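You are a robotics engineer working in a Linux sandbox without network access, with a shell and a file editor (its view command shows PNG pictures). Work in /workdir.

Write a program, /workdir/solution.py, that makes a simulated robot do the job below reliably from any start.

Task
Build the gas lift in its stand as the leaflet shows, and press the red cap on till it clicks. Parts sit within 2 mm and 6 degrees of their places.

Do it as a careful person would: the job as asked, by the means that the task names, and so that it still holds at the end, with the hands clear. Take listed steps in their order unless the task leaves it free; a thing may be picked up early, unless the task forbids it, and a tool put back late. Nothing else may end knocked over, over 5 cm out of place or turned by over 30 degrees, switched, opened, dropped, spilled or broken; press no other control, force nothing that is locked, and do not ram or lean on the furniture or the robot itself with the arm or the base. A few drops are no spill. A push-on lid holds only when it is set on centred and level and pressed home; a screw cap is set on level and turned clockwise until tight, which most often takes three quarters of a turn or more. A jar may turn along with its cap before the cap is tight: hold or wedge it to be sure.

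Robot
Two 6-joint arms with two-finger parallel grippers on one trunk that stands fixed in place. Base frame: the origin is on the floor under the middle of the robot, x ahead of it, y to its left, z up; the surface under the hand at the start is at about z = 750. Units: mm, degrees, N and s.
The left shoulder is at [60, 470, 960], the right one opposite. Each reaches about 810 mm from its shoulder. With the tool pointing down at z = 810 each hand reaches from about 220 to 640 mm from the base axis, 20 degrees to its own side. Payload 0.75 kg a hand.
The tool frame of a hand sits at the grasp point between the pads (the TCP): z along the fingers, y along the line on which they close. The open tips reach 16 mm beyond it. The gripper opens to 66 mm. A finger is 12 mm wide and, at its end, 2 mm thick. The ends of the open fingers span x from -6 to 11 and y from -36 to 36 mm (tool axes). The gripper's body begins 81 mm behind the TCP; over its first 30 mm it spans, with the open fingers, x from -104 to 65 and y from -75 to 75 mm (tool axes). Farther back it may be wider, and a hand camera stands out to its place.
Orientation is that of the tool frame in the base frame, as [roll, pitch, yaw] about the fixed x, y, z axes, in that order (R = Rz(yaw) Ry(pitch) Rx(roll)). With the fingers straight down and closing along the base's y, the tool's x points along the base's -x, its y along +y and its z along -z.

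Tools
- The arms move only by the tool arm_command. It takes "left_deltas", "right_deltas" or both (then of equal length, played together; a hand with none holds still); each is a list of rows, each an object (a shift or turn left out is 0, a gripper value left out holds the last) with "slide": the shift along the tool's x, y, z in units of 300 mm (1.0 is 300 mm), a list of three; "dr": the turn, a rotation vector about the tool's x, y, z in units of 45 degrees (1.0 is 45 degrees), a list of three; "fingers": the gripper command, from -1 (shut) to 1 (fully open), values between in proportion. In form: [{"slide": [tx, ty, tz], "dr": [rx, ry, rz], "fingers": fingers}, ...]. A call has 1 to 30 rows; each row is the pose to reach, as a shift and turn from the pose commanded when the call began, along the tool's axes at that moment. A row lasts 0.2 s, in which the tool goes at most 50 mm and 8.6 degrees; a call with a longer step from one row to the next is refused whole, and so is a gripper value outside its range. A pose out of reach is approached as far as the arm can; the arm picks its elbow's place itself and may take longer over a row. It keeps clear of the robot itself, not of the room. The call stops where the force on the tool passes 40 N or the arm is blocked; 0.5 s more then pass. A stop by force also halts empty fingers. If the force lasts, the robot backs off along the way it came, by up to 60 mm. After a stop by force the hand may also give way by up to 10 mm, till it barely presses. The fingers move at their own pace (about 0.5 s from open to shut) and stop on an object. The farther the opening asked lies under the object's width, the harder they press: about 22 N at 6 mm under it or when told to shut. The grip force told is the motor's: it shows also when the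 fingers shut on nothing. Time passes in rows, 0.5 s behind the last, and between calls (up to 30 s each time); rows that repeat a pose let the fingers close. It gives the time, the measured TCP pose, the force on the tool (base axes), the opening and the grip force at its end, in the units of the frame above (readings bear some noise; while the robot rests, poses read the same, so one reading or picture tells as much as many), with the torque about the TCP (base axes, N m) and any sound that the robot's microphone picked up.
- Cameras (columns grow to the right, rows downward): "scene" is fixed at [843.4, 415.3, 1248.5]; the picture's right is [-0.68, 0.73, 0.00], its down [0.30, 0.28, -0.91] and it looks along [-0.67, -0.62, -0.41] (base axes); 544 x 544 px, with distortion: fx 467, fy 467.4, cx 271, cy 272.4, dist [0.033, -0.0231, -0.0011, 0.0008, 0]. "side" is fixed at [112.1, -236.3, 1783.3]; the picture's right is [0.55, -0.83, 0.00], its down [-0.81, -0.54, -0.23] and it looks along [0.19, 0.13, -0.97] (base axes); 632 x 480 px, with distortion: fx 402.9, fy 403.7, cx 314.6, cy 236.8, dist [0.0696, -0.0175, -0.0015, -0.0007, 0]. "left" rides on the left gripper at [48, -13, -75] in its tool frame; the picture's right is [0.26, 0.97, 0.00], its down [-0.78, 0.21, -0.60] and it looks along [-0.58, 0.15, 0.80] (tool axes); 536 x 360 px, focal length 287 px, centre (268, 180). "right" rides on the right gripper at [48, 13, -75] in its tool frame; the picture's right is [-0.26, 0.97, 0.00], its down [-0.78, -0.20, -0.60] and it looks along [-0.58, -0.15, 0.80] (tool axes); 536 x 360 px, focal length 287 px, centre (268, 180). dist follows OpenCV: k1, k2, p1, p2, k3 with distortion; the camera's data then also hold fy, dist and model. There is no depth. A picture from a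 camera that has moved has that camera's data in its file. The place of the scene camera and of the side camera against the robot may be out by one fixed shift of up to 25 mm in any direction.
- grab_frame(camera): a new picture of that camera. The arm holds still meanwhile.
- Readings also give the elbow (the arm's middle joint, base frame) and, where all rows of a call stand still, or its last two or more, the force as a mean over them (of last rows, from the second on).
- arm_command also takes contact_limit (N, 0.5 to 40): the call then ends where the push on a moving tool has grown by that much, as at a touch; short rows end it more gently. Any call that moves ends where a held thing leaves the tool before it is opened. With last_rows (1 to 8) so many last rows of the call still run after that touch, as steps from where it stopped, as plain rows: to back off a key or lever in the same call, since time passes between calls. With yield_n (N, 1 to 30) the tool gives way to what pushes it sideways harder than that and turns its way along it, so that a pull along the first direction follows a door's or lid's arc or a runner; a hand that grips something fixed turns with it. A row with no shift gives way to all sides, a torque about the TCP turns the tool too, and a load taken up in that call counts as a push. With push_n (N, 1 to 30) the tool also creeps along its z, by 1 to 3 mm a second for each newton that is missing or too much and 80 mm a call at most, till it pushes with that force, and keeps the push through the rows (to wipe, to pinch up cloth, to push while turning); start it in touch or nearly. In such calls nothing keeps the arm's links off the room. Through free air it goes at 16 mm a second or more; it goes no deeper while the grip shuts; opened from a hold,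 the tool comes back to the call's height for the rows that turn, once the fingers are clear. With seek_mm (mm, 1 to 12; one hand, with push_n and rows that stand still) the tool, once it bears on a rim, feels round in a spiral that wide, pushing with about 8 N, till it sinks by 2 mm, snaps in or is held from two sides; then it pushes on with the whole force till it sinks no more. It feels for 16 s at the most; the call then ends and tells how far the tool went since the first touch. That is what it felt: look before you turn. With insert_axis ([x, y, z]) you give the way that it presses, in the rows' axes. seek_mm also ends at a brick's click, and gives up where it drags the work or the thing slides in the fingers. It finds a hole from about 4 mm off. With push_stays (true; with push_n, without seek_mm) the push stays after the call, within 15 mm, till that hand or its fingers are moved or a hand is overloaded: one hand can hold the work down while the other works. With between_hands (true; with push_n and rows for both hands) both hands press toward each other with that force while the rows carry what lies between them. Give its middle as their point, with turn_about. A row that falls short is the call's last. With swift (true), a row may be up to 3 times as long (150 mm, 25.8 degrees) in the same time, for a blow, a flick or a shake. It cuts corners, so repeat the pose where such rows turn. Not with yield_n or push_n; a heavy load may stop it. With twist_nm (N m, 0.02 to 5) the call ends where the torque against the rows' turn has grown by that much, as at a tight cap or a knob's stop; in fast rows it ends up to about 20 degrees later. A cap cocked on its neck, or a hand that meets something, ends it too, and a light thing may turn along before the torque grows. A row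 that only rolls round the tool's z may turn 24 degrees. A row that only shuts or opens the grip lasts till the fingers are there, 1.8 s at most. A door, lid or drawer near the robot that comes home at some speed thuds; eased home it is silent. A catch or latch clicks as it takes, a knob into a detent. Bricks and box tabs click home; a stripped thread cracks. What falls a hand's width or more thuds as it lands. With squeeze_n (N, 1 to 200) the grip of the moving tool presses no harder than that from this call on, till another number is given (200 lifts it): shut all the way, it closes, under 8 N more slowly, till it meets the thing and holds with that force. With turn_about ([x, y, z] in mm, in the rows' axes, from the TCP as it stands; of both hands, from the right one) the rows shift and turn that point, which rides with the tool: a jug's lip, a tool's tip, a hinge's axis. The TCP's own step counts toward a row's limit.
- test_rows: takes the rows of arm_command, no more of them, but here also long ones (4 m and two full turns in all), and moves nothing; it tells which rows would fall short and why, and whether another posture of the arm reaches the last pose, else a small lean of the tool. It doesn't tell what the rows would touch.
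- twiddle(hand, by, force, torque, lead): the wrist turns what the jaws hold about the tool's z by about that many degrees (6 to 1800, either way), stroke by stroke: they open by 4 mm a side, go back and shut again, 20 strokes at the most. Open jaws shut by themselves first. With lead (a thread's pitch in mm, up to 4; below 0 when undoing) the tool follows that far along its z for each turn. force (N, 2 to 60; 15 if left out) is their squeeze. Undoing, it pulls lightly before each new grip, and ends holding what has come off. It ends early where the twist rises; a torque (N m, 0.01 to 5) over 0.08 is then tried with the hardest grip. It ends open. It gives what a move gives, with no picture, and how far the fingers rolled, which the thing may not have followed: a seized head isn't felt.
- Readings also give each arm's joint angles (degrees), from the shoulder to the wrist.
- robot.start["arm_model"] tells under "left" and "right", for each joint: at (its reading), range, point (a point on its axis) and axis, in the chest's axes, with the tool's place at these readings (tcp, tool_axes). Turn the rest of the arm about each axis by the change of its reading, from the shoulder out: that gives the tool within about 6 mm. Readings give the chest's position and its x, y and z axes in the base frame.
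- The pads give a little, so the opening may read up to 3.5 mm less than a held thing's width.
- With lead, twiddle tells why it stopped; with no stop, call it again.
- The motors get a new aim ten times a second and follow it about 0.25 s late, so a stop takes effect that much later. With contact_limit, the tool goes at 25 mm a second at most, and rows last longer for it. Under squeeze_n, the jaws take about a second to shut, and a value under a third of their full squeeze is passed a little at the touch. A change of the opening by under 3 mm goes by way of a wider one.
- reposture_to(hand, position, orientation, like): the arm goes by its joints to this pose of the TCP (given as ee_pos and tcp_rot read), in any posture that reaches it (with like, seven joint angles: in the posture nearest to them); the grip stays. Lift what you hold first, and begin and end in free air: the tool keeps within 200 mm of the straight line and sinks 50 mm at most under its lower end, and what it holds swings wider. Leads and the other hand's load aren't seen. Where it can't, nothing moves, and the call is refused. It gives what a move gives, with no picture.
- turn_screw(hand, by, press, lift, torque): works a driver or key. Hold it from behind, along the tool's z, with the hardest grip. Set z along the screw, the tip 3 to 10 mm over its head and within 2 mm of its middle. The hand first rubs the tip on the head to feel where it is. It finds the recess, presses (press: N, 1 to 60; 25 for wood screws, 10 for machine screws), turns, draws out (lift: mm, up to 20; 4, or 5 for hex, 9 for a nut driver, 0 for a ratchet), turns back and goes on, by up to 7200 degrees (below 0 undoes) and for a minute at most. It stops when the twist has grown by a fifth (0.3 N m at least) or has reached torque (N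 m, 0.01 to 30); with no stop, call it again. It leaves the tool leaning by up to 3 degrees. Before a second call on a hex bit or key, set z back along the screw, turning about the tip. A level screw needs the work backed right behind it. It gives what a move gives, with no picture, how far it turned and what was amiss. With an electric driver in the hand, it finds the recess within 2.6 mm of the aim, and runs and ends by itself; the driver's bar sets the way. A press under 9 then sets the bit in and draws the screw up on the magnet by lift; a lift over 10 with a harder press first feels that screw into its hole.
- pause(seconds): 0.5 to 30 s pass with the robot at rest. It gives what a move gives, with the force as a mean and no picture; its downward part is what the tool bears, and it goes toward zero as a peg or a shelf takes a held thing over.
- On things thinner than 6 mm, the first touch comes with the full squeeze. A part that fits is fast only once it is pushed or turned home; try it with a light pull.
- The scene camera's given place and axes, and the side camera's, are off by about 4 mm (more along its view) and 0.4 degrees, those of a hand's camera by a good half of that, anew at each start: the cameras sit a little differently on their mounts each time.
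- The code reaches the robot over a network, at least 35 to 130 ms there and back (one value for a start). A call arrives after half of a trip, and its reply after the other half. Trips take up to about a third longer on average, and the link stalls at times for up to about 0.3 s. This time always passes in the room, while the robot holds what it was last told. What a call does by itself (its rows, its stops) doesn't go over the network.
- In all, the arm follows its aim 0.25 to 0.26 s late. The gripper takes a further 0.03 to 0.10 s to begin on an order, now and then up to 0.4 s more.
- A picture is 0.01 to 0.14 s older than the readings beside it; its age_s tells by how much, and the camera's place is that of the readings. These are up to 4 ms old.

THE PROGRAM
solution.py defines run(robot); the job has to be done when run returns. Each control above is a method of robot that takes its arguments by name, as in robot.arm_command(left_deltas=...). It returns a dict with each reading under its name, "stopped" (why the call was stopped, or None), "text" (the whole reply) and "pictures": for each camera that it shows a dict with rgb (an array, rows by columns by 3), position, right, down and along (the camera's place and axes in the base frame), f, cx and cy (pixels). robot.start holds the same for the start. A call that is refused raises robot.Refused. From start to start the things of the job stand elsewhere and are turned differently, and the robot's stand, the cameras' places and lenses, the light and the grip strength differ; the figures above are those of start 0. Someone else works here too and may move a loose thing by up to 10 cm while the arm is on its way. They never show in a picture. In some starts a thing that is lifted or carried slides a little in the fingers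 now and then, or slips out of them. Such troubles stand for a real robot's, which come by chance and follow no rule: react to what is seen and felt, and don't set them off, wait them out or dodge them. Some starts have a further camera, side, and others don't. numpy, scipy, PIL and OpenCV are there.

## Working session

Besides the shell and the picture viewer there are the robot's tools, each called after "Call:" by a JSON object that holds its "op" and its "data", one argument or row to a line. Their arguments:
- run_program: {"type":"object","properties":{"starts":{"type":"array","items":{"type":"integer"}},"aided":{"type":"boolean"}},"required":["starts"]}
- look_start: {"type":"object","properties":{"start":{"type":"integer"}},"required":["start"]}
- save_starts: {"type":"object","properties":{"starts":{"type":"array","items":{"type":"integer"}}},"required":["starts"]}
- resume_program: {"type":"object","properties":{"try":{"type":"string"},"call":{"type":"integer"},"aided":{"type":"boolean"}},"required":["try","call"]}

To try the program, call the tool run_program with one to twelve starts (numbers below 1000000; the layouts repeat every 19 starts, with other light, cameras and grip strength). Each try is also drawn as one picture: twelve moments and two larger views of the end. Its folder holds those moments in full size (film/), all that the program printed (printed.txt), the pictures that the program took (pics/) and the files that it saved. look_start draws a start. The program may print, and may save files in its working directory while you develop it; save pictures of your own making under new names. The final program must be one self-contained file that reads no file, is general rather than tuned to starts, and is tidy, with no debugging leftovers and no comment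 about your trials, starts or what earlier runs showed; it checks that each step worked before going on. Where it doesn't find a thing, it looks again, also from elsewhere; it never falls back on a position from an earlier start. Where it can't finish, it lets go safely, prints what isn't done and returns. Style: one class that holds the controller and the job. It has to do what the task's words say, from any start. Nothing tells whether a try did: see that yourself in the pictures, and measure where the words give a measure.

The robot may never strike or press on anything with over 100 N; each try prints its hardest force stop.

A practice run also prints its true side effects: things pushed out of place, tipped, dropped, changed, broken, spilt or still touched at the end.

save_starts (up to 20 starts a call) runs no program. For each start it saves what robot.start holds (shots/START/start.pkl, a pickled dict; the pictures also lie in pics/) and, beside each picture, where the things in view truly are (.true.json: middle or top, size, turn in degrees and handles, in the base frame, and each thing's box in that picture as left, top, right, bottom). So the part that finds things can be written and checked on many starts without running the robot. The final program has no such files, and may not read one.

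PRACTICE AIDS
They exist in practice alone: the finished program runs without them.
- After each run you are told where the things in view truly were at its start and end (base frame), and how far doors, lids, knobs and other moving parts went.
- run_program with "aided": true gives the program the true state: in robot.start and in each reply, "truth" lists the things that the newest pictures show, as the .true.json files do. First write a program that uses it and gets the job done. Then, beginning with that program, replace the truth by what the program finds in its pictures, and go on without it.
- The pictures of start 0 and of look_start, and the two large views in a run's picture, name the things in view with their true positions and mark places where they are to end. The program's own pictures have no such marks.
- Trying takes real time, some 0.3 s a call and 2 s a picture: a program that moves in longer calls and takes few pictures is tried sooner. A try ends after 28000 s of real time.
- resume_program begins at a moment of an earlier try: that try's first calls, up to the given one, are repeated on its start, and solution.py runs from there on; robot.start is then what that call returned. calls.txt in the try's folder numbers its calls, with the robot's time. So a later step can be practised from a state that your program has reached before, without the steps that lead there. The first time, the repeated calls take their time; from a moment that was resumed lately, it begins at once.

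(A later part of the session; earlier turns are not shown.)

```bash
cd /workdir && cat src/e_plan.py src/f_job.py
```

```text
    # ---------------------------------------------------------------- choosing hand and grasp

    @staticmethod
    def seat_of(part):
        """A part's berth on the stand; entry is how far above it the part first meets boss or rod."""
        top = BOSS_HEIGHT if part.kind == "cylinder" else ROD_TIP
        return SimpleNamespace(carrier="stand", local=shift(z=part.seat), entry=top - part.seat,
                               drop=part.drop, final=True)

    @staticmethod
    def headroom(part):
        """How far the fingers rise from their hold on a part to be clear of it."""
        height, depth = part.hold
        return max(part.height - height + depth + 25, 50)

    @staticmethod
    def lies_flat(part):
        """Whether a thin part lies right on the table or a plate, with no room for the tips below it."""
        return (part.height < 10 and part.carrier not in HANDS
                and part.local[2, 3] < (TABLE if part.carrier == "table" else 0) + 3)

    @staticmethod
    def way_out(tools):
        """The steepest direction in which open fingers can leave what is between them."""
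        closing = tools[..., :3, 1]
        way = (0, 0, 1) - closing[..., 2:] * closing
        return way / np.maximum(norm(way, axis=-1, keepdims=True), 0.1)

    def awkwardness(self, hand, part, tools, rise, opening=None):
        """A cost for each pose of the tool at a part and up to rise above it; inf if it can't be."""
        lifts = np.array([0, 0.3, 1])[:, None, None] * rise * self.way_out(tools)
        joints, valid = self.reach(hand, at(lifts) @ tools)
        held = part.carrier in HANDS  # the grasp is given by now, so more has to be put up with
        usable = np.flatnonzero(valid.all(0) & (tools[:, 2, 2] < 0.1 * held - 0.48) & (np.abs(tools[:, 2, 1]) < 0.65))
        joints, opening = joints[:, usable], opening or part.opening
        floor = ["table", "post", "stub", *LANDMARKS]
        below = self.clearance(hand, joints[0], [s for s in self.solids() if s.name in floor], opening)
        around = self.clearance(hand, joints, self.solids(without=[part.name, *floor]), opening).min(0)
        strain = np.maximum(COMFORT - np.minimum(joints - JOINT_MIN, JOINT_MAX - joints), 0) / COMFORT
        cost = (2 * (strain ** 2).sum(-1).max(0) + 3 * np.maximum(1 - around / 25, 0) ** 2
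                + (np.abs(joints[0, :, 5]) / 300) ** 2 + 4 * tools[usable, 2, 1] ** 2
                + ((180 - tilt_of(tools[usable])) / 40) ** 2)
        costs = np.full(len(tools), np.inf)
        costs[usable] = np.where((below > 1 - 5 * held) & (around > 2.5), cost + np.maximum(1 - below, 0), np.inf)
        return costs

    def rest_places(self, part, tilt, margin):
        """Berths in which a part can be set down at that tilt: free pegs, and spots with a clear margin."""
        disc = part.height < 10
        pegs = [SimpleNamespace(carrier="board", local=pose, entry=8, drop=0, final=False)
                for pose in self.holders(part) if disc and not tilt]
        others = self.solids(without=[part.name, "table", "board"])
        size = max(part.radius, part.height / 2 * bool(tilt)) + 10 * disc
        nearest = self.bench[0, 3] - TABLE_EDGE + size
        x, y, heading = np.random.default_rng(0).uniform((nearest, -250, 0), (520, 250, 360), (900, 3)).T
        spots = np.column_stack([x, y, np.full(len(x), PLATE + 3)])
        on_board = carried(inv(self.landmark("board")), spots)[:, :2]
        level = np.abs((np.abs(on_board) - LANDMARKS["board"][1]).max(1)) > size + 5
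        good = np.flatnonzero(level & (distance_to(others, spots) > size + margin))[:40]
        return pegs + [SimpleNamespace(carrier="table", local=pose, entry=0, drop=4 * disc, final=False)
                       for pose in self.resting(part, x[good], y[good], heading[good], tilt)]

    def plan(self, part, to_seat=True, margin=8):
        """The best hand and grasp for a part, and its next berth: its seat, or a rest on the way."""
        pitches, spins = np.arange(-150, 151, 10), turn("z", np.arange(0, 360, 7.5))
        height, depth = (part.height / 2,) * 2 if self.lies_flat(part) else part.hold
        height = np.interp(np.abs(pitches), (50, 80, 100, 130), (height, *[part.height / 2] * 2, part.height - height))
        grasps = spins @ (shift(z=height) @ turn("y", 180 + pitches) @ at((0, 0, depth) - FINGERTIP))[:, None]

        def costs_at(pose, rise, every):
            tools = pose @ grasps[:, ::every].reshape(-1, 4, 4)
            return np.reshape([self.awkwardness(hand, part, tools, rise) for hand in HANDS], (2, len(pitches), -1))

        if part.carrier in HANDS:
            held = np.abs(pitches - np.degrees(np.arctan2(part.local[0, 2], -part.local[2, 2]))).argmin()
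            grasps[held] = spins @ inv(part.local)
            here = np.full((2, len(pitches), 1), np.inf)
            here[HANDS.index(part.carrier), held] = 0
        else:
            here = costs_at(shift(z=2.3 * self.lies_flat(part)) @ self.pose_of(part), self.headroom(part), 1)
        berth = self.seat_of(part)
        rise = max(berth.entry + 25 - berth.drop, self.headroom(part) - 15)
        stand = costs_at(shift(z=berth.drop) @ self.pose_of(berth), rise, 2).min(2)
        least, ideal, most = part.pitch
        stand += np.where((pitches < least) | (pitches > most), np.inf, ((pitches - ideal) / 22) ** 2)
        best = here + np.where(to_seat, stand[..., None], np.inf)
        anyhow = np.where(np.abs(pitches) <= 40, 0, np.inf)
        for tilt, extra, onward in ((0, 4, stand), (45 if part.height < 10 else 90, 20, anyhow)):
            for rest in self.rest_places(part, tilt, margin):
                if best.min() < extra + rest.drop + 1:
                    break
                there = costs_at(shift(z=rest.drop) @ self.pose_of(rest), self.headroom(part), 3).min(2)
                total = here + there[..., None] + min((there + onward).min(), 20) + extra + rest.drop
                if total.min() < best.min():
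                    best, berth = total, rest
        if np.isinf(best.min()):
            raise Trouble(f"neither hand can deal with the {part.name}")
        hand, *grasp = np.unravel_index(best.argmin(), best.shape)
        return HANDS[hand], grasps[tuple(grasp)], berth

    # ---------------------------------------------------------------- the job

    def survey(self):
        """Look over the table with the empty hands, and find whatever isn't known."""
        hands = [hand for hand in HANDS if not self.held(hand)]
        self.views = []
        for hand in hands:
            self.park(hand)
            for x, y in ((300, 320), (450, 250), (290, 150), (440, 60), (330, -40), (400, -130)):
                self.look_at(hand, (x, y * SIDE[hand], TABLE), 370)
            if hand not in self.mounted:
                self.calibrate_mount([view for view in self.views if view.hand == hand])
        overview = list(self.views)
        lost = [name for name in LANDMARKS
                if sum((name in view.anchors) - (name in view.doubts) for view in overview) < (name not in self.found)]
        if lost:
            self.find_landmarks(lost)
            for hand, name in itertools.product(hands[::-1], lost * 2):
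                self.look_at(hand, self.landmark(name)[:3, 3], 320)
            for view in overview:
                self.calibrate(view)
            for name in lost:
                if sum(name in view.anchors for view in self.views) < 3:
                    self.found.discard(name)
                    raise Trouble(f"the {name} can't be made out")
        if self.bench is None:
            self.bench = at(self.landmark("board")[:3, 3])
        self.find_parts()

    def find_parts(self):
        """Look for the missing parts in the latest views: in their holders, and then all over."""
        views = list(self.views)
        for part in self.parts:
            for pose in (self.landmark("board") @ holder for holder in self.holders(part)):
                if not part.carrier and self.likeness(part, views, pose) > 0.23 + 0.1 * part.misfits:
                    self.note(part, pose)
        decoys = {part.name: [] for part in self.parts}
        for within in (200, 200, 600, 600):
            missing = sorted((part for part in self.parts if not part.carrier), key=lambda part: -part.height)
            for part in missing:
                area = (self.bench[:3, 3], within + 130) if part.last_place is None else (part.last_place, within)
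                self.search(part, views, *area, decoys[part.name])
            for part in missing:
                if part.carrier and (tilt_of(part.local) > 3 or part.kind not in ("tube", "buffer")):
                    decoys[part.name].append(self.middle_of(part))
                    self.look_closer(part)

    def find_landmarks(self, names):
        """Find the board or the stand anew in the latest views, and fit the arms' models to them."""
        self.found -= set(names)
        for name in names:
            self.loosen(name, 30)
            self.state[STATE[name]] = self.spot_landmark(name, self.views)
        self.found |= set(names)
        prior = self.covariance
        for reach in (60 if self.bench is None else 25, 12):
            self.covariance = prior
            for view in self.views:
                self.place_view(view)
            self.update_filter(self.sightings(self.views, names), reach)

    def make_room(self, part):
        """Where no grasp fits: look closer and open less wide, then move the tube or the part itself."""
        tube, middle = self.parts[5], self.middle_of(part)
        if part.opening > 2 * part.radius + TIGHT_ROOM:
            part.opening = 2 * part.radius + TIGHT_ROOM
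            self.seat_front = np.clip(middle[0] + part.radius + 18 - self.bench[0, 3], *SEAT_FRONT)
            self.look_closer(part)
        elif part is not tube and not tube.fitted and norm((self.middle_of(tube) - middle)[:2]) < 95:
            self.pick(tube, *self.plan(tube, False, 75)[:2])
            self.put_down(tube, False, 75)
        elif abs(tilt_of(part.local) - 90) < 20:
            self.roll_clear(part)
        else:
            self.look_closer(part)

    def pick(self, part, hand, grasp):
        """Close the fingers on a part, guided by close views, and take it up."""
        way = self.way_out(self.pose_of(part) @ grasp)
        self.park(HANDS[hand == "left"])
        self.travel(hand, self.reach(hand, at(self.headroom(part) * way) @ self.pose_of(part) @ grasp)[0], part.opening)
        for height, tolerance in ((30, 2.5), (6, 1.3)):
            self.confirm(part, self.look(hand))
            if not self.settle(hand, at(height * way) @ self.pose_of(part) @ grasp, tolerance):
                self.lose(part)
                raise Trouble(f"something is in the way at the {part.name}")
        if self.sink(hand, self.pose_of(part) @ grasp, 6, -8 if self.lies_flat(part) else 0) is not None:
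            self.ease(hand)
        self.stay(hand, 0, 6, squeeze_n=part.squeeze)
        self.loosen(part.carrier, 2)
        if not self.grips(hand, part):
            self.stay(hand, part.opening)
            self.lose(part)
            raise Trouble(f"the fingers didn't get hold of the {part.name}")
        self.lift(part, hand)

    def grips(self, hand, part):
        """Whether the fingers are as far apart as the part is wide."""
        return abs(self.opening(hand) + 1.5 - 2 * part.radius) < 3.5

    def lift(self, part, hand):
        """Raise a gripped part clear of its place; put it back if the fingers lose their hold on its body."""
        pose, tool, middle = self.pose_of(part), self.aim(hand), self.middle_of(part)
        height = 50 + part.height * (tilt_of(pose) > 45)
        self.note(part, pose, hand)
        part.local[1, 3] = 0
        for _ in range(2):
            self.withdraw(hand, height - (self.middle_of(part) - middle)[2])
            if not self.grips(hand, part):
                self.sink(hand, tool, norm((self.aim(hand) - tool)[:3, 3]), 0)
                self.let_go(part, pose, 0)
                raise Trouble(f"the {part.name} slid through the fingers")
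            self.check_grip(part)
            if (self.middle_of(part) - middle)[2] > height - 18:
                break

    def bring(self, part, berth):
        """Carry a held part over a berth; gives its turn about the berth's axis."""
        hand, spins = part.carrier, turn("z", np.arange(0, 360, 5))
        height = berth.entry + 25
        tools = self.pose_of(berth) @ spins @ inv(part.local)
        joints = self.reach(hand, shift(z=height) @ tools)[0]
        costs = self.awkwardness(hand, part, shift(z=berth.drop + 3) @ tools, height - berth.drop - 12)
        costs += norm(joints - self.joints[hand], axis=1) / 500
        if np.isinf(costs.min()):
            raise Trouble(f"the {part.name} sits too crooked in the fingers")
        self.park(HANDS[hand == "left"])
        self.travel(hand, joints[costs.argmin()])
        return spins[costs.argmin()]

    def lower(self, part, berth):
        """Lower a held part into a berth, feeling for the way in wherever it is held up."""
        hand, spin = part.carrier, self.bring(part, berth)
        height = berth.entry + 8
        for attempt, offset in enumerate(((0, 0), *FEELING)):
            if berth.carrier in self.check_grip(part).doubts and attempt < 2 and part.doubts < 2:
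                part.doubts += 1
                self.found.discard(berth.carrier)
                raise Trouble(f"the {berth.carrier} isn't where it was")
            tool = self.pose_of(berth) @ spin @ inv(part.local)
            tool = at(turn("z", np.degrees(np.arctan2(tool[1, 0], tool[0, 0])))[:3, :2] @ offset) @ tool
            if not self.settle(hand, shift(z=height) @ tool, 1.1 if attempt and berth.entry else 3):
                height += 8
            elif attempt:
                held_up = self.sink(hand, tool, height, berth.drop or -12)
                self.loosen(berth.carrier, 1)
                if held_up is None and not berth.drop:
                    self.found.discard(berth.carrier)
                    raise Trouble(f"there is nothing under the {part.name}")
                if self.is_home(part, berth, held_up, attempt):
                    return
                height = berth.entry + 8 if held_up is None or berth.entry < 20 else held_up + 8
            else:
                continue
            self.steer(hand, shift(z=height + 3) @ tool)
        raise Trouble(f"the {part.name} won't go on")

    def is_home(self, part, berth, held_up, attempt):
        """Whether a lowered part has gone all the way, rather than stopped or tipped in the fingers."""
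        leeway = 10 if not berth.entry else 4.5 if berth.final else 1.4 + 0.15 * attempt
        if held_up is not None and held_up > berth.drop + leeway:
            return False
        if not berth.entry or part.height > 100:
            return True
        before = part.local
        self.check_grip(part)
        change = inv(before) @ part.local
        return tilt_of(change) < 12 and change[2, 3] < 0.4 * (berth.entry - berth.drop)

    def let_go(self, part, pose, entry):
        """Open as wide as there is room for, so that nothing clings to a finger, and draw away."""
        hand = part.carrier
        self.ease(hand)
        openings = np.linspace(part.opening, OPEN, 4)
        room = np.array([self.clearance(hand, self.joints[hand], self.solids(), width) for width in openings])
        self.note(part, pose)
        for opening in (openings[0], openings[room > min(room[0] - 1, 4)].max()):
            self.stay(hand, opening)
        self.withdraw(hand, max(entry + 25, self.headroom(part)))

    def put_down(self, part, to_seat=True, margin=8):
        """Leave a held part in its next berth, and give that berth."""
        berth = self.plan(part, to_seat, margin)[2]
        self.lower(part, berth)
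        self.let_go(part, self.pose_of(berth), berth.entry)
        return berth

    def is_seated(self, part):
        """See from two sides whether a part sits on the stand where it belongs."""
        berth = self.seat_of(part)
        point = self.pose_of(berth)[:3, 3] + (0, 0, 0.7 * part.height)
        hand = self.hand_for(point)
        views = [self.look_at(hand, point, 135 + 0.7 * part.height, (x, SIDE[hand], 0.5)) for x in (-1.5, 0.5)]
        views, seat = [view for view in views if view], self.pose_of(berth)
        if not views:
            raise Trouble("the stand can't be looked at")
        pose = self.fit_outline(part, views, seat, (1, 1, 2, 1, 1, 1))
        if self.likeness(part, views, pose) < 0.3 or norm((pose - seat)[:3, 3]) > 5:
            return False
        # The discs of the bearing have one outline: the stack's height and the balls tell them apart.
        high = pose[2, 3] > seat[2, 3] - 1.4
        balls = any(self.ripple(part, view, pose) > 0.022 for view in views)
        return {"cage": high or balls, "washer": high and not balls}.get(part.kind, True)

    def check_seat(self, part):
        """Count a part as fitted if it is seen on its seat, and else as lost."""
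        self.note(part, self.pose_of(self.seat_of(part)))
        part.fitted = self.is_seated(part)
        if not part.fitted:
            part.carrier = None
            raise Trouble(f"the {part.name} isn't on its seat")

    def advance(self, part):
        """Take a part one stage on: to its seat, or to a rest on the way there."""
        if len(self.found) < 2 or not all(other.carrier for other in self.parts if other is part or other.height > 100):
            self.survey()
        for other in self.parts:
            if other is not part and other.carrier in HANDS:
                self.put_down(other, to_seat=False)
        if not part.carrier:
            return self.check_seat(part)
        if part.carrier in HANDS:
            self.check_grip(part)
        else:
            try:
                hand, grasp, _ = self.plan(part)
            except Trouble:
                self.make_room(part)
                raise
            self.pick(part, hand, grasp)
        self.clicked = False
        if self.put_down(part).final:
            self.check_seat(part)

    def touch(self, part, point):
        """Set shut fingertips down on a point of a part (in its frame); gives the hand."""
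        def spot(height):
            return shift(z=height) @ at((self.pose_of(part) @ at(point))[:3, 3])

        pitch, spin = grid(np.arange(-40, 41, 10), np.arange(0, 360, 10))
        holds = turn("z", spin) @ turn("y", 180 + pitch) @ shift(np.clip(0.3 * pitch, -4, 4)) @ at(-FINGERTIP)
        costs = np.array([self.awkwardness(hand, part, spot(0) @ holds, 45, 24) for hand in HANDS])
        if np.isinf(costs.min()):
            raise Trouble(f"neither hand gets at the {part.name}")
        hand, hold = HANDS[costs.min(1).argmin()], holds[costs.min(0).argmin()]
        self.park(HANDS[hand == "left"])
        self.travel(hand, self.reach(hand, spot(40) @ hold)[0], 24)
        for height, opening, tolerance in ((12, 24, 3), (8, 0, 1.1)):
            self.confirm(part, self.look(hand))
            self.stay(hand, opening)
            self.settle(hand, spot(height) @ hold, tolerance)
        if self.sink(hand, spot(0) @ hold, 8, -12) is None:
            raise Trouble(f"the fingers missed the {part.name}")
        return hand

    def roll_clear(self, part):
        """Roll a lying part under the fingertips, toward the side that has more room."""
        pose, angle = self.pose_of(part), np.radians(np.arange(-35, 36, 10))[:, None]
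        middle, ways = self.middle_of(part), np.cross(pose[:3, 2], [(0, 0, 1), (0, 0, -1)])
        way = ways[distance_to(self.solids(without=[part.name, "table"]), middle + 30 * ways).argmax()]
        tips = middle + part.radius * ((angle - angle[0] + np.sin(angle)) * way + np.cos(angle) * (0, 0, 1))
        hand = self.touch(part, carried(inv(pose), tips)[0])
        self.ease(hand)
        self.follow(hand, self.reach(hand, at(tips - tips[0]) @ self.aim(hand))[0].repeat(2, 0), push=5)
        self.lose(part)
        self.ease(hand)
        self.steer(hand, shift(z=8) @ self.aim(hand), 1.5)

    def press_cap(self, cap):
        """Press on the cap, harder and harder till it clicks."""
        hand = self.touch(cap, (0, 0, cap.height + 4))
        start = self.tool(hand)
        for push in range(4, 48, 4):
            if self.clicked or self.follow(hand, [self.wanted[hand]], push=push):
                break
            if norm((self.tool(hand) - start)[:3, 3]) > 9:
                raise Trouble("the fingers slid off the cap")
        if not self.clicked:
            raise Trouble("the cap didn't click")
        self.withdraw(hand, 60)
        self.check_seat(cap)

    def stand_back(self):
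        for hand in HANDS:
            with contextlib.suppress(Trouble, self.robot.Refused):
                self.withdraw(hand, max(TABLE + 240 - self.tool(hand)[2, 3], 0))

    def leave(self):
        """Set down whatever is held, and take both hands away."""
        for hand in HANDS:
            with contextlib.suppress(Trouble, self.robot.Refused):
                if self.held(hand):
                    self.put_down(self.held(hand), to_seat=False)
            with contextlib.suppress(Trouble, self.robot.Refused):
                if self.held(hand):
                    self.sink(hand, self.aim(hand), 0, TABLE - self.aim(hand)[2, 3])
                    self.let_go(self.held(hand), self.pose_of(self.held(hand)), 0)
        for hand in HANDS:
            with contextlib.suppress(Trouble, self.robot.Refused):
                self.park(hand)

    def undone(self):
        """The parts that aren't on the stand yet, or the cap while it hasn't clicked."""
        return [part for part in self.parts if not part.fitted or part.kind == "cap" and not self.clicked]

    def build(self):
        """Fit the parts in the leaflet's order, beginning a step anew where it goes wrong."""
        self.stand_back()
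        while self.undone() and self.undone()[0].attempts < ATTEMPTS:
            part = self.undone()[0]
            part.attempts += 1
            try:
                (self.press_cap if part.fitted and part.carrier else self.advance)(part)
            except (Trouble, self.robot.Refused) as trouble:
                print(f"Trouble: {trouble}.")
                self.stand_back()
        self.leave()
        for part in self.undone():
            print(f"Not done: the {part.name} {'has not clicked' if part.fitted else 'is not fitted'}.")
        if not self.undone():
            print("The gas lift is built and its cap has clicked.")


def run(robot):
    GasLiftBuilder(robot).build()
```

```bash
cd /workdir && cat src/d_parts.py
```

```text
    # ---------------------------------------------------------------- finding parts

    def edge_scores(self, view, pixels, normals, slack):
        """How clear an edge with that normal lies within slack pixels of each pixel (up to 1)."""
        if slack not in view.edge_maps:
            if not view.edge_maps:
                view.edge_maps[0] = directed_edges(view.rgb)
            disc = cv2.getStructuringElement(cv2.MORPH_ELLIPSE, (2 * slack + 1,) * 2)
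            layers = [cv2.GaussianBlur(cv2.dilate(layer, disc), (0, 0), 0.5 * slack)
                      for layer in view.edge_maps[0]]
            layers = [layer - 0.6 * cv2.blur(layer, (10 * slack + 11,) * 2) for layer in layers]
            view.edge_maps[slack] = np.array(layers).astype(np.int8)
        direction = np.round(np.arctan2(normals[..., 1], normals[..., 0]) * 8 / np.pi).astype(int) % 8
        return view.edge_maps[slack][(direction, *self.cells(view, pixels))] / 100

    def match(self, part, views, poses, slack, solids=None):
        """How well poses of a part fit the views, to within slack mm, and how much of it shows."""
        merit, shown = np.zeros(len(poses)), np.zeros(len(poses))
        middle = np.array([[0, 0, part.height / 2]])
        for view in views:
            local = inv(view.camera) @ poses
            centres = carried(local, middle)[:, 0]
            near = np.flatnonzero((centres[:, 2] > 40) & np.all(
                np.abs(centres[:, :2]) < view.centre / view.focal * centres[:, 2:] + middle[0, 2], 1))
            if not len(near):
                continue
            local = local[near]
            points, tangents, weights = round_outline(part, inv(local)[:, :3, 3], 14 if slack > 2 else 28)
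            pixels, normals = self.project(view, local, points, tangents)
            cells = self.cells(view, pixels)
            weights *= self.in_sight(view, carried(poses[near], points), solids) if solids else view.free[cells]
            scale = np.log2(slack * view.focal / np.median(centres[near, 2]))
            fit = self.edge_scores(view, pixels, normals, 2 ** int(np.clip(scale + 0.3, 0, 4)))
            if part.colour and not part.carrier:
                inner = self.cells(view, self.pixels(view, carried(local, 0.78 * points + 0.22 * middle)))
                outer = norm(points[..., :2], axis=-1) > 0.9 * part.radius
                fit = np.where(view.colours[part.colour][inner] | ~view.free[inner] | ~outer, fit, -0.3)
            merit[near] += (weights * fit).mean(1)
            shown[near] += weights.mean(1)
        return merit, shown

    def best_guess(self, part, views, place, guesses, spread, coarse):
        """Home in from guesses good to coarse mm; place turns their rows of numbers into poses."""
        def rank(rows, slack):
            merit, shown = self.match(part, views, place(*rows.reshape(-1, len(spread)).T), slack)
            return (merit / (shown + 0.3 * np.sqrt(len(views)))).reshape(rows.shape[:-1])

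        scores = np.concatenate([rank(rows, coarse) for rows in np.array_split(guesses, len(guesses) // 2000 + 1)])
        for keep, slack in zip((120, 50, 20, 10, 6), np.geomspace(coarse, 0.6, 6)[1:]):
            guesses = guesses[np.argsort(-scores)[:keep]]
            jitter = self.random.normal(size=(len(guesses), 30, len(spread))) * spread * slack
            jitter[:, 0] = 0
            tried = guesses[:, None] + jitter
            scores = rank(tried, slack)
            guesses, scores = tried[np.arange(len(tried)), scores.argmax(1)], scores.max(1)
        return place(*guesses[scores.argmax()])

    def fit_outline(self, part, views, pose, spread, axes=np.eye(4)):
        """Fit a part's outline to sharp edges; spread is how far it may shift and turn on the axes."""
        frame = axes.copy()
        frame[:3, 3] = (pose @ shift(z=part.height / 2))[:3, 3]
        solids, spread = self.solids(held=True, without=[part.name]), np.array(spread, float)
        step, probes = np.zeros(6), np.vstack([np.zeros(6), 0.01 * np.eye(6)])
        for reach in (8, 5, 4, 3, 3):
            poses = frame @ nudge(step + probes) @ inv(frame) @ pose
            rows = []
            for view in views:
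                local = inv(view.camera) @ poses
                points, tangents, weights = round_outline(part, inv(local[0])[:3, 3], 48)
                weights *= self.in_sight(view, carried(poses[0], points), solids)
                pixels, normals = self.project(view, local[0], points, tangents)
                slopes = 100 * ((self.pixels(view, carried(local[1:], points)) - pixels) * normals).sum(-1)
                gaps, clear = self.sharp_edges(view, pixels, normals, reach)
                rows.append(np.column_stack([slopes.T, gaps, 0.5 * weights * clear]))
            *slopes, misfit, clear = np.concatenate(rows).T
            slopes = np.array(slopes)
            wanted = misfit + step @ slopes
            for width in (reach, 0.5 * reach, 0.35 * reach):
                weighted = slopes * clear / (1 + (misfit / width) ** 2) ** 2
                step = np.linalg.solve(weighted @ slopes.T + np.diag(spread ** -2), weighted @ wanted)
                misfit = wanted - step @ slopes
        return frame @ nudge(step) @ inv(frame) @ pose

    def likeness(self, part, views, pose):
        """The share of a part's outline at this pose that the views bear out."""
        merit, shown = self.match(part, views, pose[None], 1, self.solids(held=True, without=[part.name]))
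        return merit[0] / (shown[0] + 0.05)

    def sunk(self, part, poses):
        """How deep a part at these poses lies in the table or a plate; negative where it floats."""
        rims = carried(poses, np.array([(radius * np.cos(angle), radius * np.sin(angle), z)
                                        for radius, *ends in part.steps[::2] for z in ends
                                        for angle in np.arange(12) * np.pi / 6]))
        plates = [solid for solid in self.solids() if solid.name in LANDMARKS]
        raised = distance_to(plates, rims * (1, 1, 0) + (0, 0, PLATE - 1)) < 0
        return (np.where(raised, PLATE, TABLE) - rims[..., 2]).max(-1)

    def resting(self, part, x, y, heading, tilt):
        """Poses of a part with its middle over x, y, let down onto the table or a plate."""
        poses = shift(x, y) @ turn("z", heading) @ turn("y", tilt) @ shift(z=-part.height / 2)
        return shift(z=self.sunk(part, poses)) @ poses

    def search(self, part, views, near, within, decoys=()):
        """Look for a loose part within some distance of a point, and note it if it is there."""
        x, y = grid(np.arange(165, 640, 10.0), np.arange(-540, 540, 10.0))
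        spots = np.column_stack([x, y, np.full(len(x), TABLE + 6 + min(part.radius, part.height / 2))])
        allowed = ["table", "post", "verge", *LANDMARKS] + ["stub"] * (part.kind == "tube")
        others = self.solids(held=True, without=allowed) + [drum(at(spot), 12, -20, 30, "decoy") for spot in decoys]
        spots = spots[(distance_to(others, spots) > part.radius - 12) & (norm((spots - near)[:, :2], axis=1) < within)]
        votes, counts = np.zeros(len(spots)), np.zeros(len(spots))
        for view in views:
            cells = self.cells(view, self.pixels(view, carried(inv(view.camera), spots)))
            coloured = view.colours.get(part.colour, view.free).astype(np.uint8)
            votes += view.free[cells] * cv2.dilate(coloured, np.ones((15, 15), np.uint8))[cells]
            counts += view.free[cells]
        spots = spots[votes > 0.5 * counts]
        if not len(spots):
            return

        def on_edge(poses):
            return (part.height < 10) & (np.abs(poses[..., 2, 2]) < 0.35)

        def place(*numbers):
            poses = self.resting(part, *numbers)
            taken = distance_to(others, (poses @ shift(z=part.height / 2 + 5))[..., :3, 3]) < 4
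            return shift(z=1e4 * (taken | on_edge(poses))) @ poses

        families = [([0], [0], 0)]
        if part.height > 10:
            families.append((np.arange(0, 360 if part.kind == "cylinder" else 180, 15), [90], 0.5))
        if part.height < 30:
            families.append((np.arange(0, 360, 30), [20, 40, 65], 2.5))
        found = [(self.likeness(part, views, pose) + 0.05, pose)
                 for pose in (self.landmark("board") @ holder for holder in self.holders(part))]
        for headings, tilts, leeway in families:
            spot, heading, tilt = grid(range(len(spots)), headings, tilts)
            pose = self.best_guess(part, views, place, np.column_stack([spots[spot, :2], heading, tilt]),
                                   (0.7, 0.7, 50 / max(part.height, 20), leeway), 6)
            spread = (3, 3, leeway, 8, 8, 8) if leeway else (3, 3, 0.03, 0.01, 0.01, 8)
            pose = self.right_way_round(part, views, self.fit_outline(part, views, pose, spread))
            found.append((self.likeness(part, views, pose) - 0.02 * leeway - on_edge(pose), pose))
        likeness, pose = max(found, key=lambda entry: entry[0])
        if likeness > 0.33:
            self.note(part, shift(z=np.clip(self.sunk(part, pose), 0, 4)) @ pose)

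    def right_way_round(self, part, views, pose):
        """The pose or its reverse: the open end is the one that looks hollow, else the lower one."""
        both = np.array([pose, pose @ shift(z=part.height) @ turn("x", 180)])
        if part.kind == "cylinder":
            return pose
        hollow = 0.03 * both[:, 2, 2]
        if part.kind in ("tube", "cap"):
            ring = turn("z", np.arange(0, 360, 20))[:, :3, 0] * part.radius
            solids = self.solids(held=True, without=[part.name])
            for view, end in itertools.product(views, range(2)):
                eye = (inv(both[end]) @ view.camera)[:3, 3]
                rings = [carried(both[end], share * ring) for share in (0.28, 0.8)]
                if eye[2] < -0.2 * norm(eye) and self.in_sight(view, rings[0], solids).all():
                    inner, outer = (np.percentile(view.rgb[self.cells(view, self.pixels(
                        view, carried(inv(view.camera), points)))].sum(1), 30) + 9 for points in rings)
                    hollow[end] += (np.clip(np.log(outer / inner), 0, 0.3) - 0.12) * -eye[2] / norm(eye)
        return both[hollow.argmax()]

    def ripple(self, part, view, pose):
        """How clearly a flat part's top face shows the ring of balls that marks the cage; nan if unseen."""
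        angle, radius = grid(np.arange(96) * np.pi / 48, BALL_CIRCLE + np.array([-1.2, 0, 1.2]))
        ring = carried(pose, np.column_stack(
            [radius * np.cos(angle), radius * np.sin(angle), 0 * angle + part.steps[0][2]]))
        seen = self.in_sight(view, ring, self.solids(held=True, without=[part.name]))
        shade = np.log(view.rgb[self.cells(view, self.pixels(view, carried(inv(view.camera), ring)))].sum(1) + 9)
        sectors = shade.reshape(BALLS, -1, 3)[seen.reshape(BALLS, -1).all(1)]
        if len(sectors) < 4 or np.median(sectors) > np.log(765):
            return np.nan
        return np.median(sectors - sectors.mean(1, keepdims=True), 0).std()

    def look_closer(self, part):
        """Picture a part from three sides to be sure that it is there, and how it lies."""
        pose, middle, views = self.pose_of(part), self.middle_of(part), []
        for bearing in np.degrees(np.arctan2(pose[1, 2], pose[0, 2])) + (0, 180, 90):
            side = turn("z", bearing)[:3, 0] + (0, 0, 0.5)
            views.append(self.look_at(self.hand_for(middle), middle, 130 + 0.7 * part.height, side))
        if any(views):
            part.carrier = None
            self.search(part, [view for view in views if view], middle, 20)

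    def hand_for(self, point):
        """The empty hand that is nearest to a point."""
        return max((hand for hand in HANDS if not self.held(hand)), key=lambda hand: SIDE[hand] * point[1])

    def confirm(self, part, view):
        """Correct a resting part's place by a close view, or note that it or a tall part has gone."""
        for other in self.parts:
            if other.height > 100 and other is not part and other.carrier in ("table", "board"):
                solids = self.solids(without=[other.name])
                merit, shown = self.match(other, [view], self.pose_of(other)[None], 2, solids)
                if shown[0] > 0.3 and merit[0] < 0.25 * shown[0]:
                    self.lose(other)
                    raise Trouble(f"the {other.name} isn't where it was")
        lean = 0.01 if tilt_of(part.local) < 3 else 1.5
        pose = self.fit_outline(part, [view], self.pose_of(part), (2, 2, 0.15, lean, lean, 2))
        likeness = self.likeness(part, [view], pose)
        if likeness < 0.25:
            self.lose(part)
            part.misfits += 1
            raise Trouble(f"the {part.name} isn't where it was")
        if part.height < 30 and not part.fitted and likeness < 0.52 - 0.07 * part.misfits:
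            part.misfits += 1
            self.withdraw(view.hand, 60)
            self.look_closer(part)
            raise Trouble(f"the {part.name} doesn't lie as it seemed to")
        self.note(part, pose)
        ripple = self.ripple(part, view, pose)
        if part.kind == "cage" and ripple < 0.025 or part.kind == "washer" and ripple > 0.07:
            for other in self.parts:
                if other.height < 10 and other.kind != part.kind and not other.fitted and part.swaps < 2:
                    part.swaps += 1
                    part.carrier, part.local, other.carrier, other.local = (
                        other.carrier, other.local, part.carrier, part.local)
                    raise Trouble(f"what was taken for the {part.name} is the {other.name}")

    def check_grip(self, part):
        """See how a part sits in the fingers now: much as it did, or slid and swung."""
        view, size = self.look(part.carrier), max(part.height, 40)
        down = -self.way_out(view.tool)

        def place(across, lower, swing):
            slide = np.stack([across, lower], -1) @ (np.cross(view.tool[:3, 1], down), down)
            return at(slide) @ view.tool @ shift(z=12) @ turn("y", swing) @ shift(z=-12) @ part.local

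        guesses = grid(np.arange(-12, 13, 3), np.arange(-12, 0.45 * size, 3), np.arange(-90, 91, 400 / size))
        slid = self.best_guess(part, [view], place, np.column_stack(guesses), (0.6, 0.6, 120 / size), 1 + size / 50)
        same, slid = (self.fit_outline(part, [view], pose, (2, 0.7, 2, 1.5, 3, 1.5), view.tool)
                      for pose in (place(0, 0, 0), slid))
        gain = self.likeness(part, [view], slid) - self.likeness(part, [view], same)
        part.local = inv(view.tool) @ (slid if gain > 0.04 + tilt_of(inv(same) @ slid) / 800 else same)
        return view
```

```bash
cd /workdir && cat src/c_vision.py; cat dev/off.py dev/t9.py dev/t8.py dev/calls.py dev/mos.py
```

```text
    # ---------------------------------------------------------------- pictures

    def look(self, hand):
        """Take a picture with a hand's camera and correct that arm's model by it."""
        picture = self.robot.grab_frame(camera=hand)["pictures"][hand]
        view = self.make_view(hand, picture)
        self.calibrate(view)
        self.views = self.views[-21:] + [view]
        return view

    def make_view(self, hand, picture):
        rgb = np.asarray(picture["rgb"], np.float32)
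        grain = np.abs(rgb - cv2.GaussianBlur(rgb, (0, 0), 1.5)).mean(2)[:90]
        view = SimpleNamespace(
            hand=hand, rgb=cv2.GaussianBlur(rgb, (0, 0), 0.6), colours=colour_masks(rgb),
            noise=0.6 + np.median(grain), focal=picture["f"], edge_maps={},
            centre=np.array([picture["cx"], picture["cy"]]) - 0.5, joints=self.joints[hand].copy(),
            opening=self.opening(hand), load=self.load(hand), anchors=set(), doubts=set())
        self.place_view(view)
        return view

    def place_view(self, view):
        """Give a view its pose and its finger mask from the present calibration."""
        errors = self.errors(view.hand)
        view.tool = true_frames(view.hand, view.joints, errors, view.load)[3]
        view.camera = view.tool @ camera_mount(view.hand, errors)
        hidden = np.zeros(view.rgb.shape[:2], np.uint8)
        for side, first in zip(*grid((-1, 1), range(3))):
            corners = finger_corners(FINGER[first:first + 2], view.opening, side)
            pixels = self.pixels(view, carried(inv(view.camera) @ view.tool, corners))
            cv2.fillConvexPoly(hidden, cv2.convexHull(pixels.round().astype(np.int32)), 1)
        rim = 7 if view.hand in self.mounted else 25
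        view.free = cv2.dilate(hidden, np.ones((rim, rim), np.uint8)) == 0
        view.free[:3] = view.free[-3:] = view.free[:, :3] = view.free[:, -3:] = False

    @staticmethod
    def pixels(view, points):
        """Where points given in the camera's frame fall in its picture."""
        depth = np.maximum(points[..., 2:], 1.0)
        return np.clip(view.focal * points[..., :2] / depth + view.centre, -9000, 9000)

    def project(self, view, pose, points, tangents):
        """Pixels and unit normals of edge points of a thing posed in the camera's frame."""
        pixels = self.pixels(view, carried(pose, points))
        along = self.pixels(view, carried(pose, points + 0.2 * tangents)) - pixels
        return pixels, along[..., ::-1] * (-1, 1) / (norm(along, axis=-1, keepdims=True) + 1e-9)

    @staticmethod
    def cells(view, pixels):
        """Row and column indices of pixels, clamped to the picture's (never free) border."""
        rows, columns = view.free.shape
        return (np.clip(pixels[..., 1] + 0.5, 0, rows - 1).astype(int),
                np.clip(pixels[..., 0] + 0.5, 0, columns - 1).astype(int))

    def in_sight(self, view, points, solids):
        """Which points (base frame) neither fingers nor solids hide in a view."""
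        seen = view.free[self.cells(view, self.pixels(view, carried(inv(view.camera), points)))]
        seen[seen] = ~hidden_by(solids, view.camera[:3, 3], points[seen])
        return seen

    @staticmethod
    def profiles(image, pixels, normals, offsets):
        """An image's values along the normals, averaged a little along the edge."""
        lines = pixels[:, None] + offsets[:, None] * normals[:, None]
        along = normals[:, None, ::-1] * (-1, 1)
        return sum(cv2.remap(image, (lines + side * along).astype(np.float32), None,
                             cv2.INTER_LINEAR, borderMode=cv2.BORDER_REPLICATE)
                   for side in (-1.5, 0, 1.5)) / 3

    @staticmethod
    def evidence(view, colour):
        """1 where a view shows a colour and -1 where it doesn't; pale wood may be burnt out to white."""
        doubtful = np.where(view.colours["white"] & (colour == "wood"), 0.5, -1)
        return (np.where(view.colours[colour], 1, doubtful) * view.free).astype(np.float32)

    def colour_edges(self, view, colour, pixels, normals, reach):
        """Along each outward normal: how far off the colour ends, and whether it does."""
        offsets = np.arange(-reach - 3, reach + 4.0)
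        sums = np.cumsum(self.profiles(self.evidence(view, colour) / 2, pixels, normals, offsets), 1)
        best, rows = sums[:, 3:-3].argmax(1) + 3, np.arange(len(pixels))
        step = 2 * sums[rows, best] - sums[rows, best - 3] - sums[rows, best + 3]
        return offsets[best] + 0.5, (step > 1.7).astype(float)

    def sharp_edges(self, view, pixels, normals, reach, innermost=False):
        """Along each normal: how far off the best or innermost edge lies, and how clear it is."""
        offsets = np.arange(-reach - 1.5, reach + 1.6, 0.5)
        values = self.profiles(view.rgb, pixels, normals, offsets)
        slope, offsets = norm(values[:, 4:] - values[:, :-4], axis=-1), offsets[3:-3]
        before, here, after = slope[:, :-2], slope[:, 1:-1], slope[:, 2:]
        peaks = here * ((here >= before) & (here >= after))
        first = (peaks > 0.3 * peaks.max(1, keepdims=True)).argmax(1)
        strongest = (peaks / (1 + (offsets / reach) ** 2)).argmax(1)
        best = (np.arange(len(pixels)), np.where(innermost, first, strongest))
        bend = np.maximum(2 * here[best] - before[best] - after[best], 1e-6)
        fraction = np.clip((after[best] - before[best]) / (2 * bend), -0.5, 0.5)
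        clear = np.clip(peaks[best] / view.noise / 3 - 0.5, 0, 1)
        return offsets[best[1]] + 0.5 * fraction, clear

    # ---------------------------------------------------------------- calibration

    def errors(self, hand):
        return self.state[STATE[hand]]

    def landmark(self, name, state=None):
        """Pose of the middle of the top of the board's or the stand's plate."""
        x, y, yaw = np.moveaxis((self.state if state is None else state)[..., STATE[name]], -1, 0)
        return shift(x, y, PLATE) @ turn("z", yaw)

    def seen_from(self, view, name, state):
        """Pose of a landmark, or of the fingers, in a view's camera frame for filter states."""
        errors = state[..., STATE[view.hand]]
        mount = camera_mount(view.hand, errors)
        if name == "fingers":
            return inv(mount)
        tool = true_frames(view.hand, view.joints, errors, view.load)[3]
        return inv(tool @ mount) @ self.landmark(name, state)

    def fade_local_error(self, hand, joints):
        """What a picture told beyond the arm's model holds only near the posture it was taken in."""
        keep = np.exp(-norm(joints - self.faded_at[hand]) / 25)
        local = STATE[hand][LOCAL]
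        self.state[local] *= keep
        self.covariance[local] *= keep
        self.covariance[:, local] *= keep
        self.covariance[local, local] += (1 - keep ** 2) * ARM_SPREAD[LOCAL] ** 2
        self.faded_at[hand] = joints.copy()

    def loosen(self, name, millimetres):
        """Allow for a landmark having been shifted."""
        if name in LANDMARKS:
            self.covariance[STATE[name], STATE[name]] += (millimetres * np.array([1, 1, 0.35])) ** 2

    def sightings(self, views, names):
        """The edges of the landmarks, and of the parts built on the stand, that each view should show."""
        found, solids = [], self.solids(held=True)
        for view, name in itertools.product(views, names):
            colour, half = LANDMARKS[name]
            edges = [plate_outline(half, name == "stand")]
            for part in (part for part in self.parts[1:] if part.fitted and name == "stand"):
                points, tangents, shown = round_outline(part, (inv(self.pose_of(part)) @ view.camera)[:3, 3], 24)
                edges.append((points[shown > 0] + (0, 0, part.seat), tangents[shown > 0], -np.sign(shown[shown > 0])))
            points, tangents, sides = map(np.concatenate, zip(*edges))
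            seen = self.in_sight(view, carried(self.landmark(name), points), solids)
            if seen.sum() >= 12:
                found.append(SimpleNamespace(view=view, name=name, colour=colour, points=points[seen],
                                             tangents=tangents[seen], sides=sides[seen]))
        return found

    def calibrate(self, view):
        """Update the filter by the landmarks in a view, the nearer first; note those that don't fit."""
        self.fade_local_error(view.hand, view.joints)
        self.place_view(view)
        names = sorted(self.found, key=lambda name: norm((self.landmark(name) - view.tool)[:2, 3]))
        for sight in self.sightings([view], names):
            if self.update_filter([sight], 9, strict=True):
                view.anchors.add(sight.name)
            elif len(sight.points) > 25:
                view.doubts.add(sight.name)
        self.place_view(view)

    def calibrate_mount(self, views):
        """Find how the camera sits on the hand from the fingers, sharp in the mean of all views."""
        mean = SimpleNamespace(**vars(views[0]))
        mean.rgb, mean.edge_maps = np.mean([view.rgb for view in views], 0), {}
        points, tangents = finger_outline(mean.opening)
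        guesses = np.zeros((21 ** 3, len(ARM_SPREAD)))
        guesses[:, MOUNT] = np.column_stack(grid(*[np.linspace(-3.3, 3.3, 21)] * 3, 0, 0, 0)) * ARM_SPREAD[MOUNT]
        pixels, normals = self.project(mean, inv(camera_mount(mean.hand, guesses)), points, tangents)
        best = guesses[self.edge_scores(mean, pixels, normals, 2).mean(1).argmax()]
        self.state[STATE[mean.hand][MOUNT]] = best[MOUNT]
        if self.update_filter([SimpleNamespace(view=mean, name="fingers", colour=None, points=points,
                                               tangents=tangents, sides=np.zeros(len(points)))], 5):
            self.mounted.add(mean.hand)

    def measure(self, sight, state, reach):
        """Find a sighting's edges near where a state puts them, and how they move with the state."""
        view = sight.view
        sight.used = np.concatenate([STATE[view.hand], STATE.get(sight.name, [])]).astype(int)
        probes = np.vstack([np.zeros(len(state)), 0.01 * np.eye(len(state))[sight.used]])
        poses = self.seen_from(view, sight.name, state + probes)
        pixels, normals = self.project(view, poses[0], sight.points, sight.tangents)
        moved = self.pixels(view, carried(poses[1:], sight.points)) - pixels
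        sight.slopes = 100 * (moved * normals).sum(-1).T
        if sight.colour and reach > 9:
            sight.misfit, sight.clear = self.colour_edges(view, sight.colour, pixels, normals, reach)
        else:
            sight.misfit, sight.clear = self.sharp_edges(view, pixels, normals, reach + 2, sight.sides > 0)
        sight.wanted = sight.misfit + sight.slopes @ (state - self.state)[sight.used]

    def update_filter(self, sightings, reach, strict=False):
        """Iterated Kalman update, from coarse to fine; refused where too few edges match."""
        state, size = self.state, len(self.state)
        while reach >= 2:
            for sight in sightings:
                self.measure(sight, state, reach)
            for width in (0.5 * reach, 0.25 * reach, 0.12 * reach):
                information, pull = np.zeros((size, size)), np.zeros(size)
                for sight in sightings:
                    weights = np.diag(sight.clear / max(1, 0.3 * reach) ** 2
                                      / (1 + (sight.misfit / max(width, 0.7)) ** 2) ** 2)
                    # Glare makes a plate look larger, and each of several views has its own error.
                    loose = np.column_stack([0.3 * (sight.sides > 0), (len(sightings) > 1)
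                                             * sight.slopes[:, LOCAL] * ARM_SPREAD[LOCAL]])
                    weights -= weights @ loose @ inv(np.eye(7) + loose.T @ weights @ loose) @ loose.T @ weights
                    information[np.ix_(sight.used, sight.used)] += sight.slopes.T @ weights @ sight.slopes
                    pull[sight.used] += sight.slopes.T @ weights @ sight.wanted
                covariance = self.covariance @ inv(np.eye(size) + information @ self.covariance)
                state = self.state + covariance @ pull
                for sight in sightings:
                    sight.misfit = sight.wanted - sight.slopes @ (state - self.state)[sight.used]
            reach = int(reach * 0.7)
        gaps = np.concatenate([np.where(sight.clear > 0.5, np.abs(sight.misfit), 9) for sight in sightings])
        matched = gaps < 1.3
        sides = [gaps[sightings[0].sides == side] < 3 for side in range(1, 5)] if strict else []
        on_plate = np.concatenate([sight.sides > 0 for sight in sightings])
        share = max(matched.mean(), matched[on_plate].sum() / (on_plate.sum() + 8))
        if share < 0.55 or any(side.sum() < 0.2 * len(side) - 1.5 for side in sides):
            return False
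        self.state, self.covariance = state, (covariance + covariance.T) / 2
        return True

    def spot_landmark(self, name, views):
        """Match the plate's rectangle to its colour on a map of the table made from the views."""
        colour, half = LANDMARKS[name]
        xs, ys = np.arange(100, 660, 5.0), np.arange(-560, 560, 5.0)
        points = np.column_stack(grid(xs, ys, [PLATE]))
        votes, counts = np.zeros(len(points)), np.full(len(points), 0.5)
        for view in views:
            cells = self.cells(view, self.pixels(view, carried(inv(view.camera), points)))
            votes += self.evidence(view, colour)[cells]
            counts += view.free[cells]
        evidence = (votes / counts).reshape(len(xs), len(ys))
        patch = np.column_stack(grid(np.arange(-190, 191, 5.0), np.arange(-190, 191, 5.0), [0]))
        best = (0.0,)
        for yaw in np.arange(-45, 45, 3):
            beyond = (np.abs(carried(turn("z", -yaw), patch)[:, :2]) - half).max(1)
            inside, around = beyond < 0, (beyond > 0) & (beyond < 25)
            kernel = (inside / inside.sum() - around / around.sum()).reshape(77, 77) / 2
            match = cv2.filter2D(evidence, -1, kernel, borderType=cv2.BORDER_CONSTANT)
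            best = max(best, (match.max(), *points[match.argmax(), :2], yaw))
        if best[0] < 0.25:
            raise Trouble(f"the {name} isn't to be seen")
        return best[1:]

"""offline: rebuild the builder's state from a run's log (views only)"""
import sys,glob,pickle,time,json,os,re
from PIL import Image
_src=''.join(open(f).read() for f in sorted(glob.glob('/workdir/src/*.py')))
for a in [a for a in sys.argv[1:] if '=>' in a]:
    o,n=a.split('=>'); assert o in _src,o; _src=_src.replace(o,n); sys.argv.remove(a)
exec(compile(_src,'/workdir/solution.py','exec'))
np.set_printoptions(suppress=True,precision=2,linewidth=200,legacy='1.25')
def pics(run):
    """yield (call index, hand, picture, last reply, truth)"""
    log=pickle.load(open(run+'/log.pkl','rb')); files=[f for f in sorted(glob.glob(run+'/pics/*.png'),key=lambda f:int(os.path.basename(f).split('_')[0])) if '/000_' not in f]
    k=0; last=log[0][2]
    for i,(name,kw,r) in enumerate(log):
        if isinstance(r,str): continue
        if name=='grab_frame':
            h=kw['camera']; p=dict(r['pictures'][h]); p['rgb']=np.array(Image.open(files[k]).convert('RGB')); p['file']=files[k]; k+=1
            yield i,h,p,last,r.get('truth')
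        elif 'left_ee_pos' in r: last=r
def truth_of(start):
    T={}
    for f in glob.glob(f'/workdir/shots/{start%19}/pics/*.true.json'):
        for t in json.load(open(f))['things']: T[t['name']]=t
    return T
def surveyed(run,n=20):
    log=pickle.load(open(run+'/log.pkl','rb'))
    g=GasLiftBuilder(SimpleNamespace(start=log[0][2])); g.rest=pics(run)
    for k,(i,h,p,r,t) in enumerate(g.rest):
        g.read(r); g.robot.grab_frame=lambda camera:{'pictures':{h:p}}; g.look(h).file=p['file']
        if k==11:
            for h in HANDS: g.calibrate_mount([v for v in g.views if v.hand==h])
            for name in LANDMARKS: g.find_landmark(name,g.views)
            prior=g.covariance
            for reach in (60,12):
                g.covariance=prior
                for v in g.views: g.place_view(v)
                g.update_filter(g.sightings(g.views,LANDMARKS),reach); g.parts[0].pose=g.landmark('board')@shift(*SOCKET)
        if k==n-1: break
    return g
def draw(g,part,view,pose,size=160,half=None):
    local=inv(view.camera)@pose; pts,tan,w=round_outline(part.shape,inv(local)[:3,3],40); px=g.pixels(view,carried(local,pts))
    c=(px.max(0)+px.min(0))/2; half=half or (px.max(0)-px.min(0)).max()*0.65+4; s=size/2/half
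    M=np.array([[s,0,size/2-s*c[0]],[0,s,size/2-s*c[1]]]); im=cv2.warpAffine(view.rgb,M,(size,size),flags=cv2.INTER_CUBIC)
    if part.kind=='tube': im=255*(np.clip(im,0,255)/255)**0.55
    im=np.clip(im,0,255).astype(np.uint8)[...,::-1].copy()
    for p in px[w>0]: cv2.circle(im,tuple(np.round(M@[*p,1]).astype(int).tolist()),0 if size<200 else 1,(0,255,0),-1)
    return im
def sheet(ims,cols,out):
    while len(ims)%cols: ims.append(0*ims[0])
    cv2.imwrite(out,np.vstack([np.hstack(ims[i:i+cols]) for i in range(0,len(ims),cols)]))
def marks(g,v):
    im=np.clip(v.rgb,0,255).astype(np.uint8)[...,::-1].copy()
    for name in LANDMARKS:
        L=inv(v.camera)@g.landmark(name); pts=plate_outline(LANDMARKS[name][1])[0][::2]
        for p in g.pixels(v,carried(L,pts)): cv2.circle(im,tuple(p.round().astype(int).tolist()),1,(0,255,0) if v.anchors else (0,0,255),-1)
    return im

def files_of(run): return [f for f in sorted(glob.glob(run+'/pics/*.png'),key=lambda f:int(os.path.basename(f).split('_')[0])) if '/000_' not in f]
def picture(f):
    j=json.load(open(f[:-4]+'.json')); return f.split('_')[-1][:-4],dict(rgb=np.clip(np.array(Image.open(f).convert('RGB'))*float(os.environ.get('GAIN',1)),0,255).astype('u1'),f=j['f'],cx=j['cx'],cy=j['cy'])
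def snaps(run,want=None):
    """yield (pic index, builder as it was before the look, hand, truth)"""
    f=open(run+'/snaps.pkl','rb')
    T=[r.get('truth') for n,kw,r in pickle.load(open(run+'/log.pkl','rb')) if n=='grab_frame'] if os.path.exists(run+'/log.pkl') else [None]*999
    for k,file in enumerate(files_of(run)):
        s=pickle.load(f)
        if want is None or k in want:
            h,p=picture(file)
            g=GasLiftBuilder(SimpleNamespace(start=s['reply'],grab_frame=lambda camera,p=p,h=h:{'pictures':{h:p}}))
            for new,old in zip(g.parts,s.pop('parts')): new.carrier,new.local,new.fitted=old.carrier,old.local,old.fitted
            vars(g).update(s); yield k,g,h,T[k]
        if want is not None and k>=max(want): return
def player(run,first):
    """a builder whose look_at replays the run's pictures from this one on"""
    it=snaps(run,range(first,999)); k,g,h,t=next(it); g0=SimpleNamespace(**vars(g)); it=itertools.chain([(k,g0,h,t)],it)
    def look_at(*a):
        g.k,o,h,g.truth=next(it); g.robot=o.robot; g.read(o.reply); return g.look(h)
    g.look_at=look_at; g.park=lambda h:None
    return g
def V(a,n=1): return '['+' '.join('%g'%(x+0) for x in np.round(np.ravel(a).astype(float),n))+']'
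exec(open('/workdir/dev/off.py').read())
for a in sys.argv[1:]:
  run,k,i=a.split(':')
  for k,g,h,t in snaps('runs/'+run,[int(k)]):
    p=g.parts[int(i)]; t=time.time(); hand,grasp,b=g.plan(p); print(a,p.carrier,hand,b.final,V(g.pose_of(b)[:3,3]),tilt_of(b.local),V(p.local[:3,3]),'%.0fs'%(time.time()-t))
exec(open('/workdir/dev/off.py').read())
for a in sys.argv[1:]:
  run,first,n,i=a.split(':'); near=next(snaps('runs/'+run,[int(first)-1]))[1]; near=near.middle_of(near.parts[int(i)])
  g=player('runs/'+run,int(first)); p=g.parts[int(i)]; p.carrier=None
  vs=[g.look_at() for _ in range(int(n))]; t=time.time(); L=[]; old=g.likeness
  g.likeness=lambda p,v,pose:(L.append((old(p,v,pose),pose)),L[-1][0])[1]
  g.search(p,vs,near,200); print(a,'%.0fs'%(time.time()-t),[ '%.2f %s/%.0f'%(l,V((q@shift(z=p.height/2))[:3,3],0),tilt_of(q)) for l,q in L])
import pickle,sys,numpy as np
L=pickle.load(open(sys.argv[1]+'/log.pkl','rb'))
for i in range(int(sys.argv[2]),min(int(sys.argv[3])+1,len(L))):
    n,kw,r=L[i]
    if n=='arm_command' and not isinstance(r,str):
        h='left' if 'left_deltas' in kw else 'right'; rows=kw[h+'_deltas']
        print(i,h[0],len(rows),round(rows[0].get('fingers',9),2),r['time_s'],r[h+'_ee_pos'],r[h+'_force'],'w',r[h+'_gripper_width'],r[h+'_grasp_force'],[l[:90] for l in r['text'].split('\n') if not l.startswith(('left_','right_','chest','time_s')) and 'joints allow' not in l] or '')
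    else: print(i,n)
"""mos.py SCALE COLS RUN:k,k,k ..."""
import sys,glob,os,cv2,numpy as np
s,cols=float(sys.argv[1]),int(sys.argv[2]); ims=[]
for a in sys.argv[3:]:
    run,ks=a.split(':'); files=[f for f in sorted(glob.glob('/workdir/runs/'+run+'/pics/*.png'),key=lambda f:int(os.path.basename(f).split('_')[0])) if '/000_' not in f]
    for k in ks.split(','):
        im=cv2.resize(cv2.imread(files[int(k)])[:300],None,fx=s,fy=s,interpolation=cv2.INTER_AREA); cv2.putText(im,k+files[int(k)].split('_')[-1][0],(3,14),0,0.5,(0,255,255),1); ims.append(im)
while len(ims)%cols: ims.append(0*ims[0])
cv2.imwrite('/workdir/my/a.png',np.vstack([np.hstack(ims[i:i+cols]) for i in range(0,len(ims),cols)]))
```

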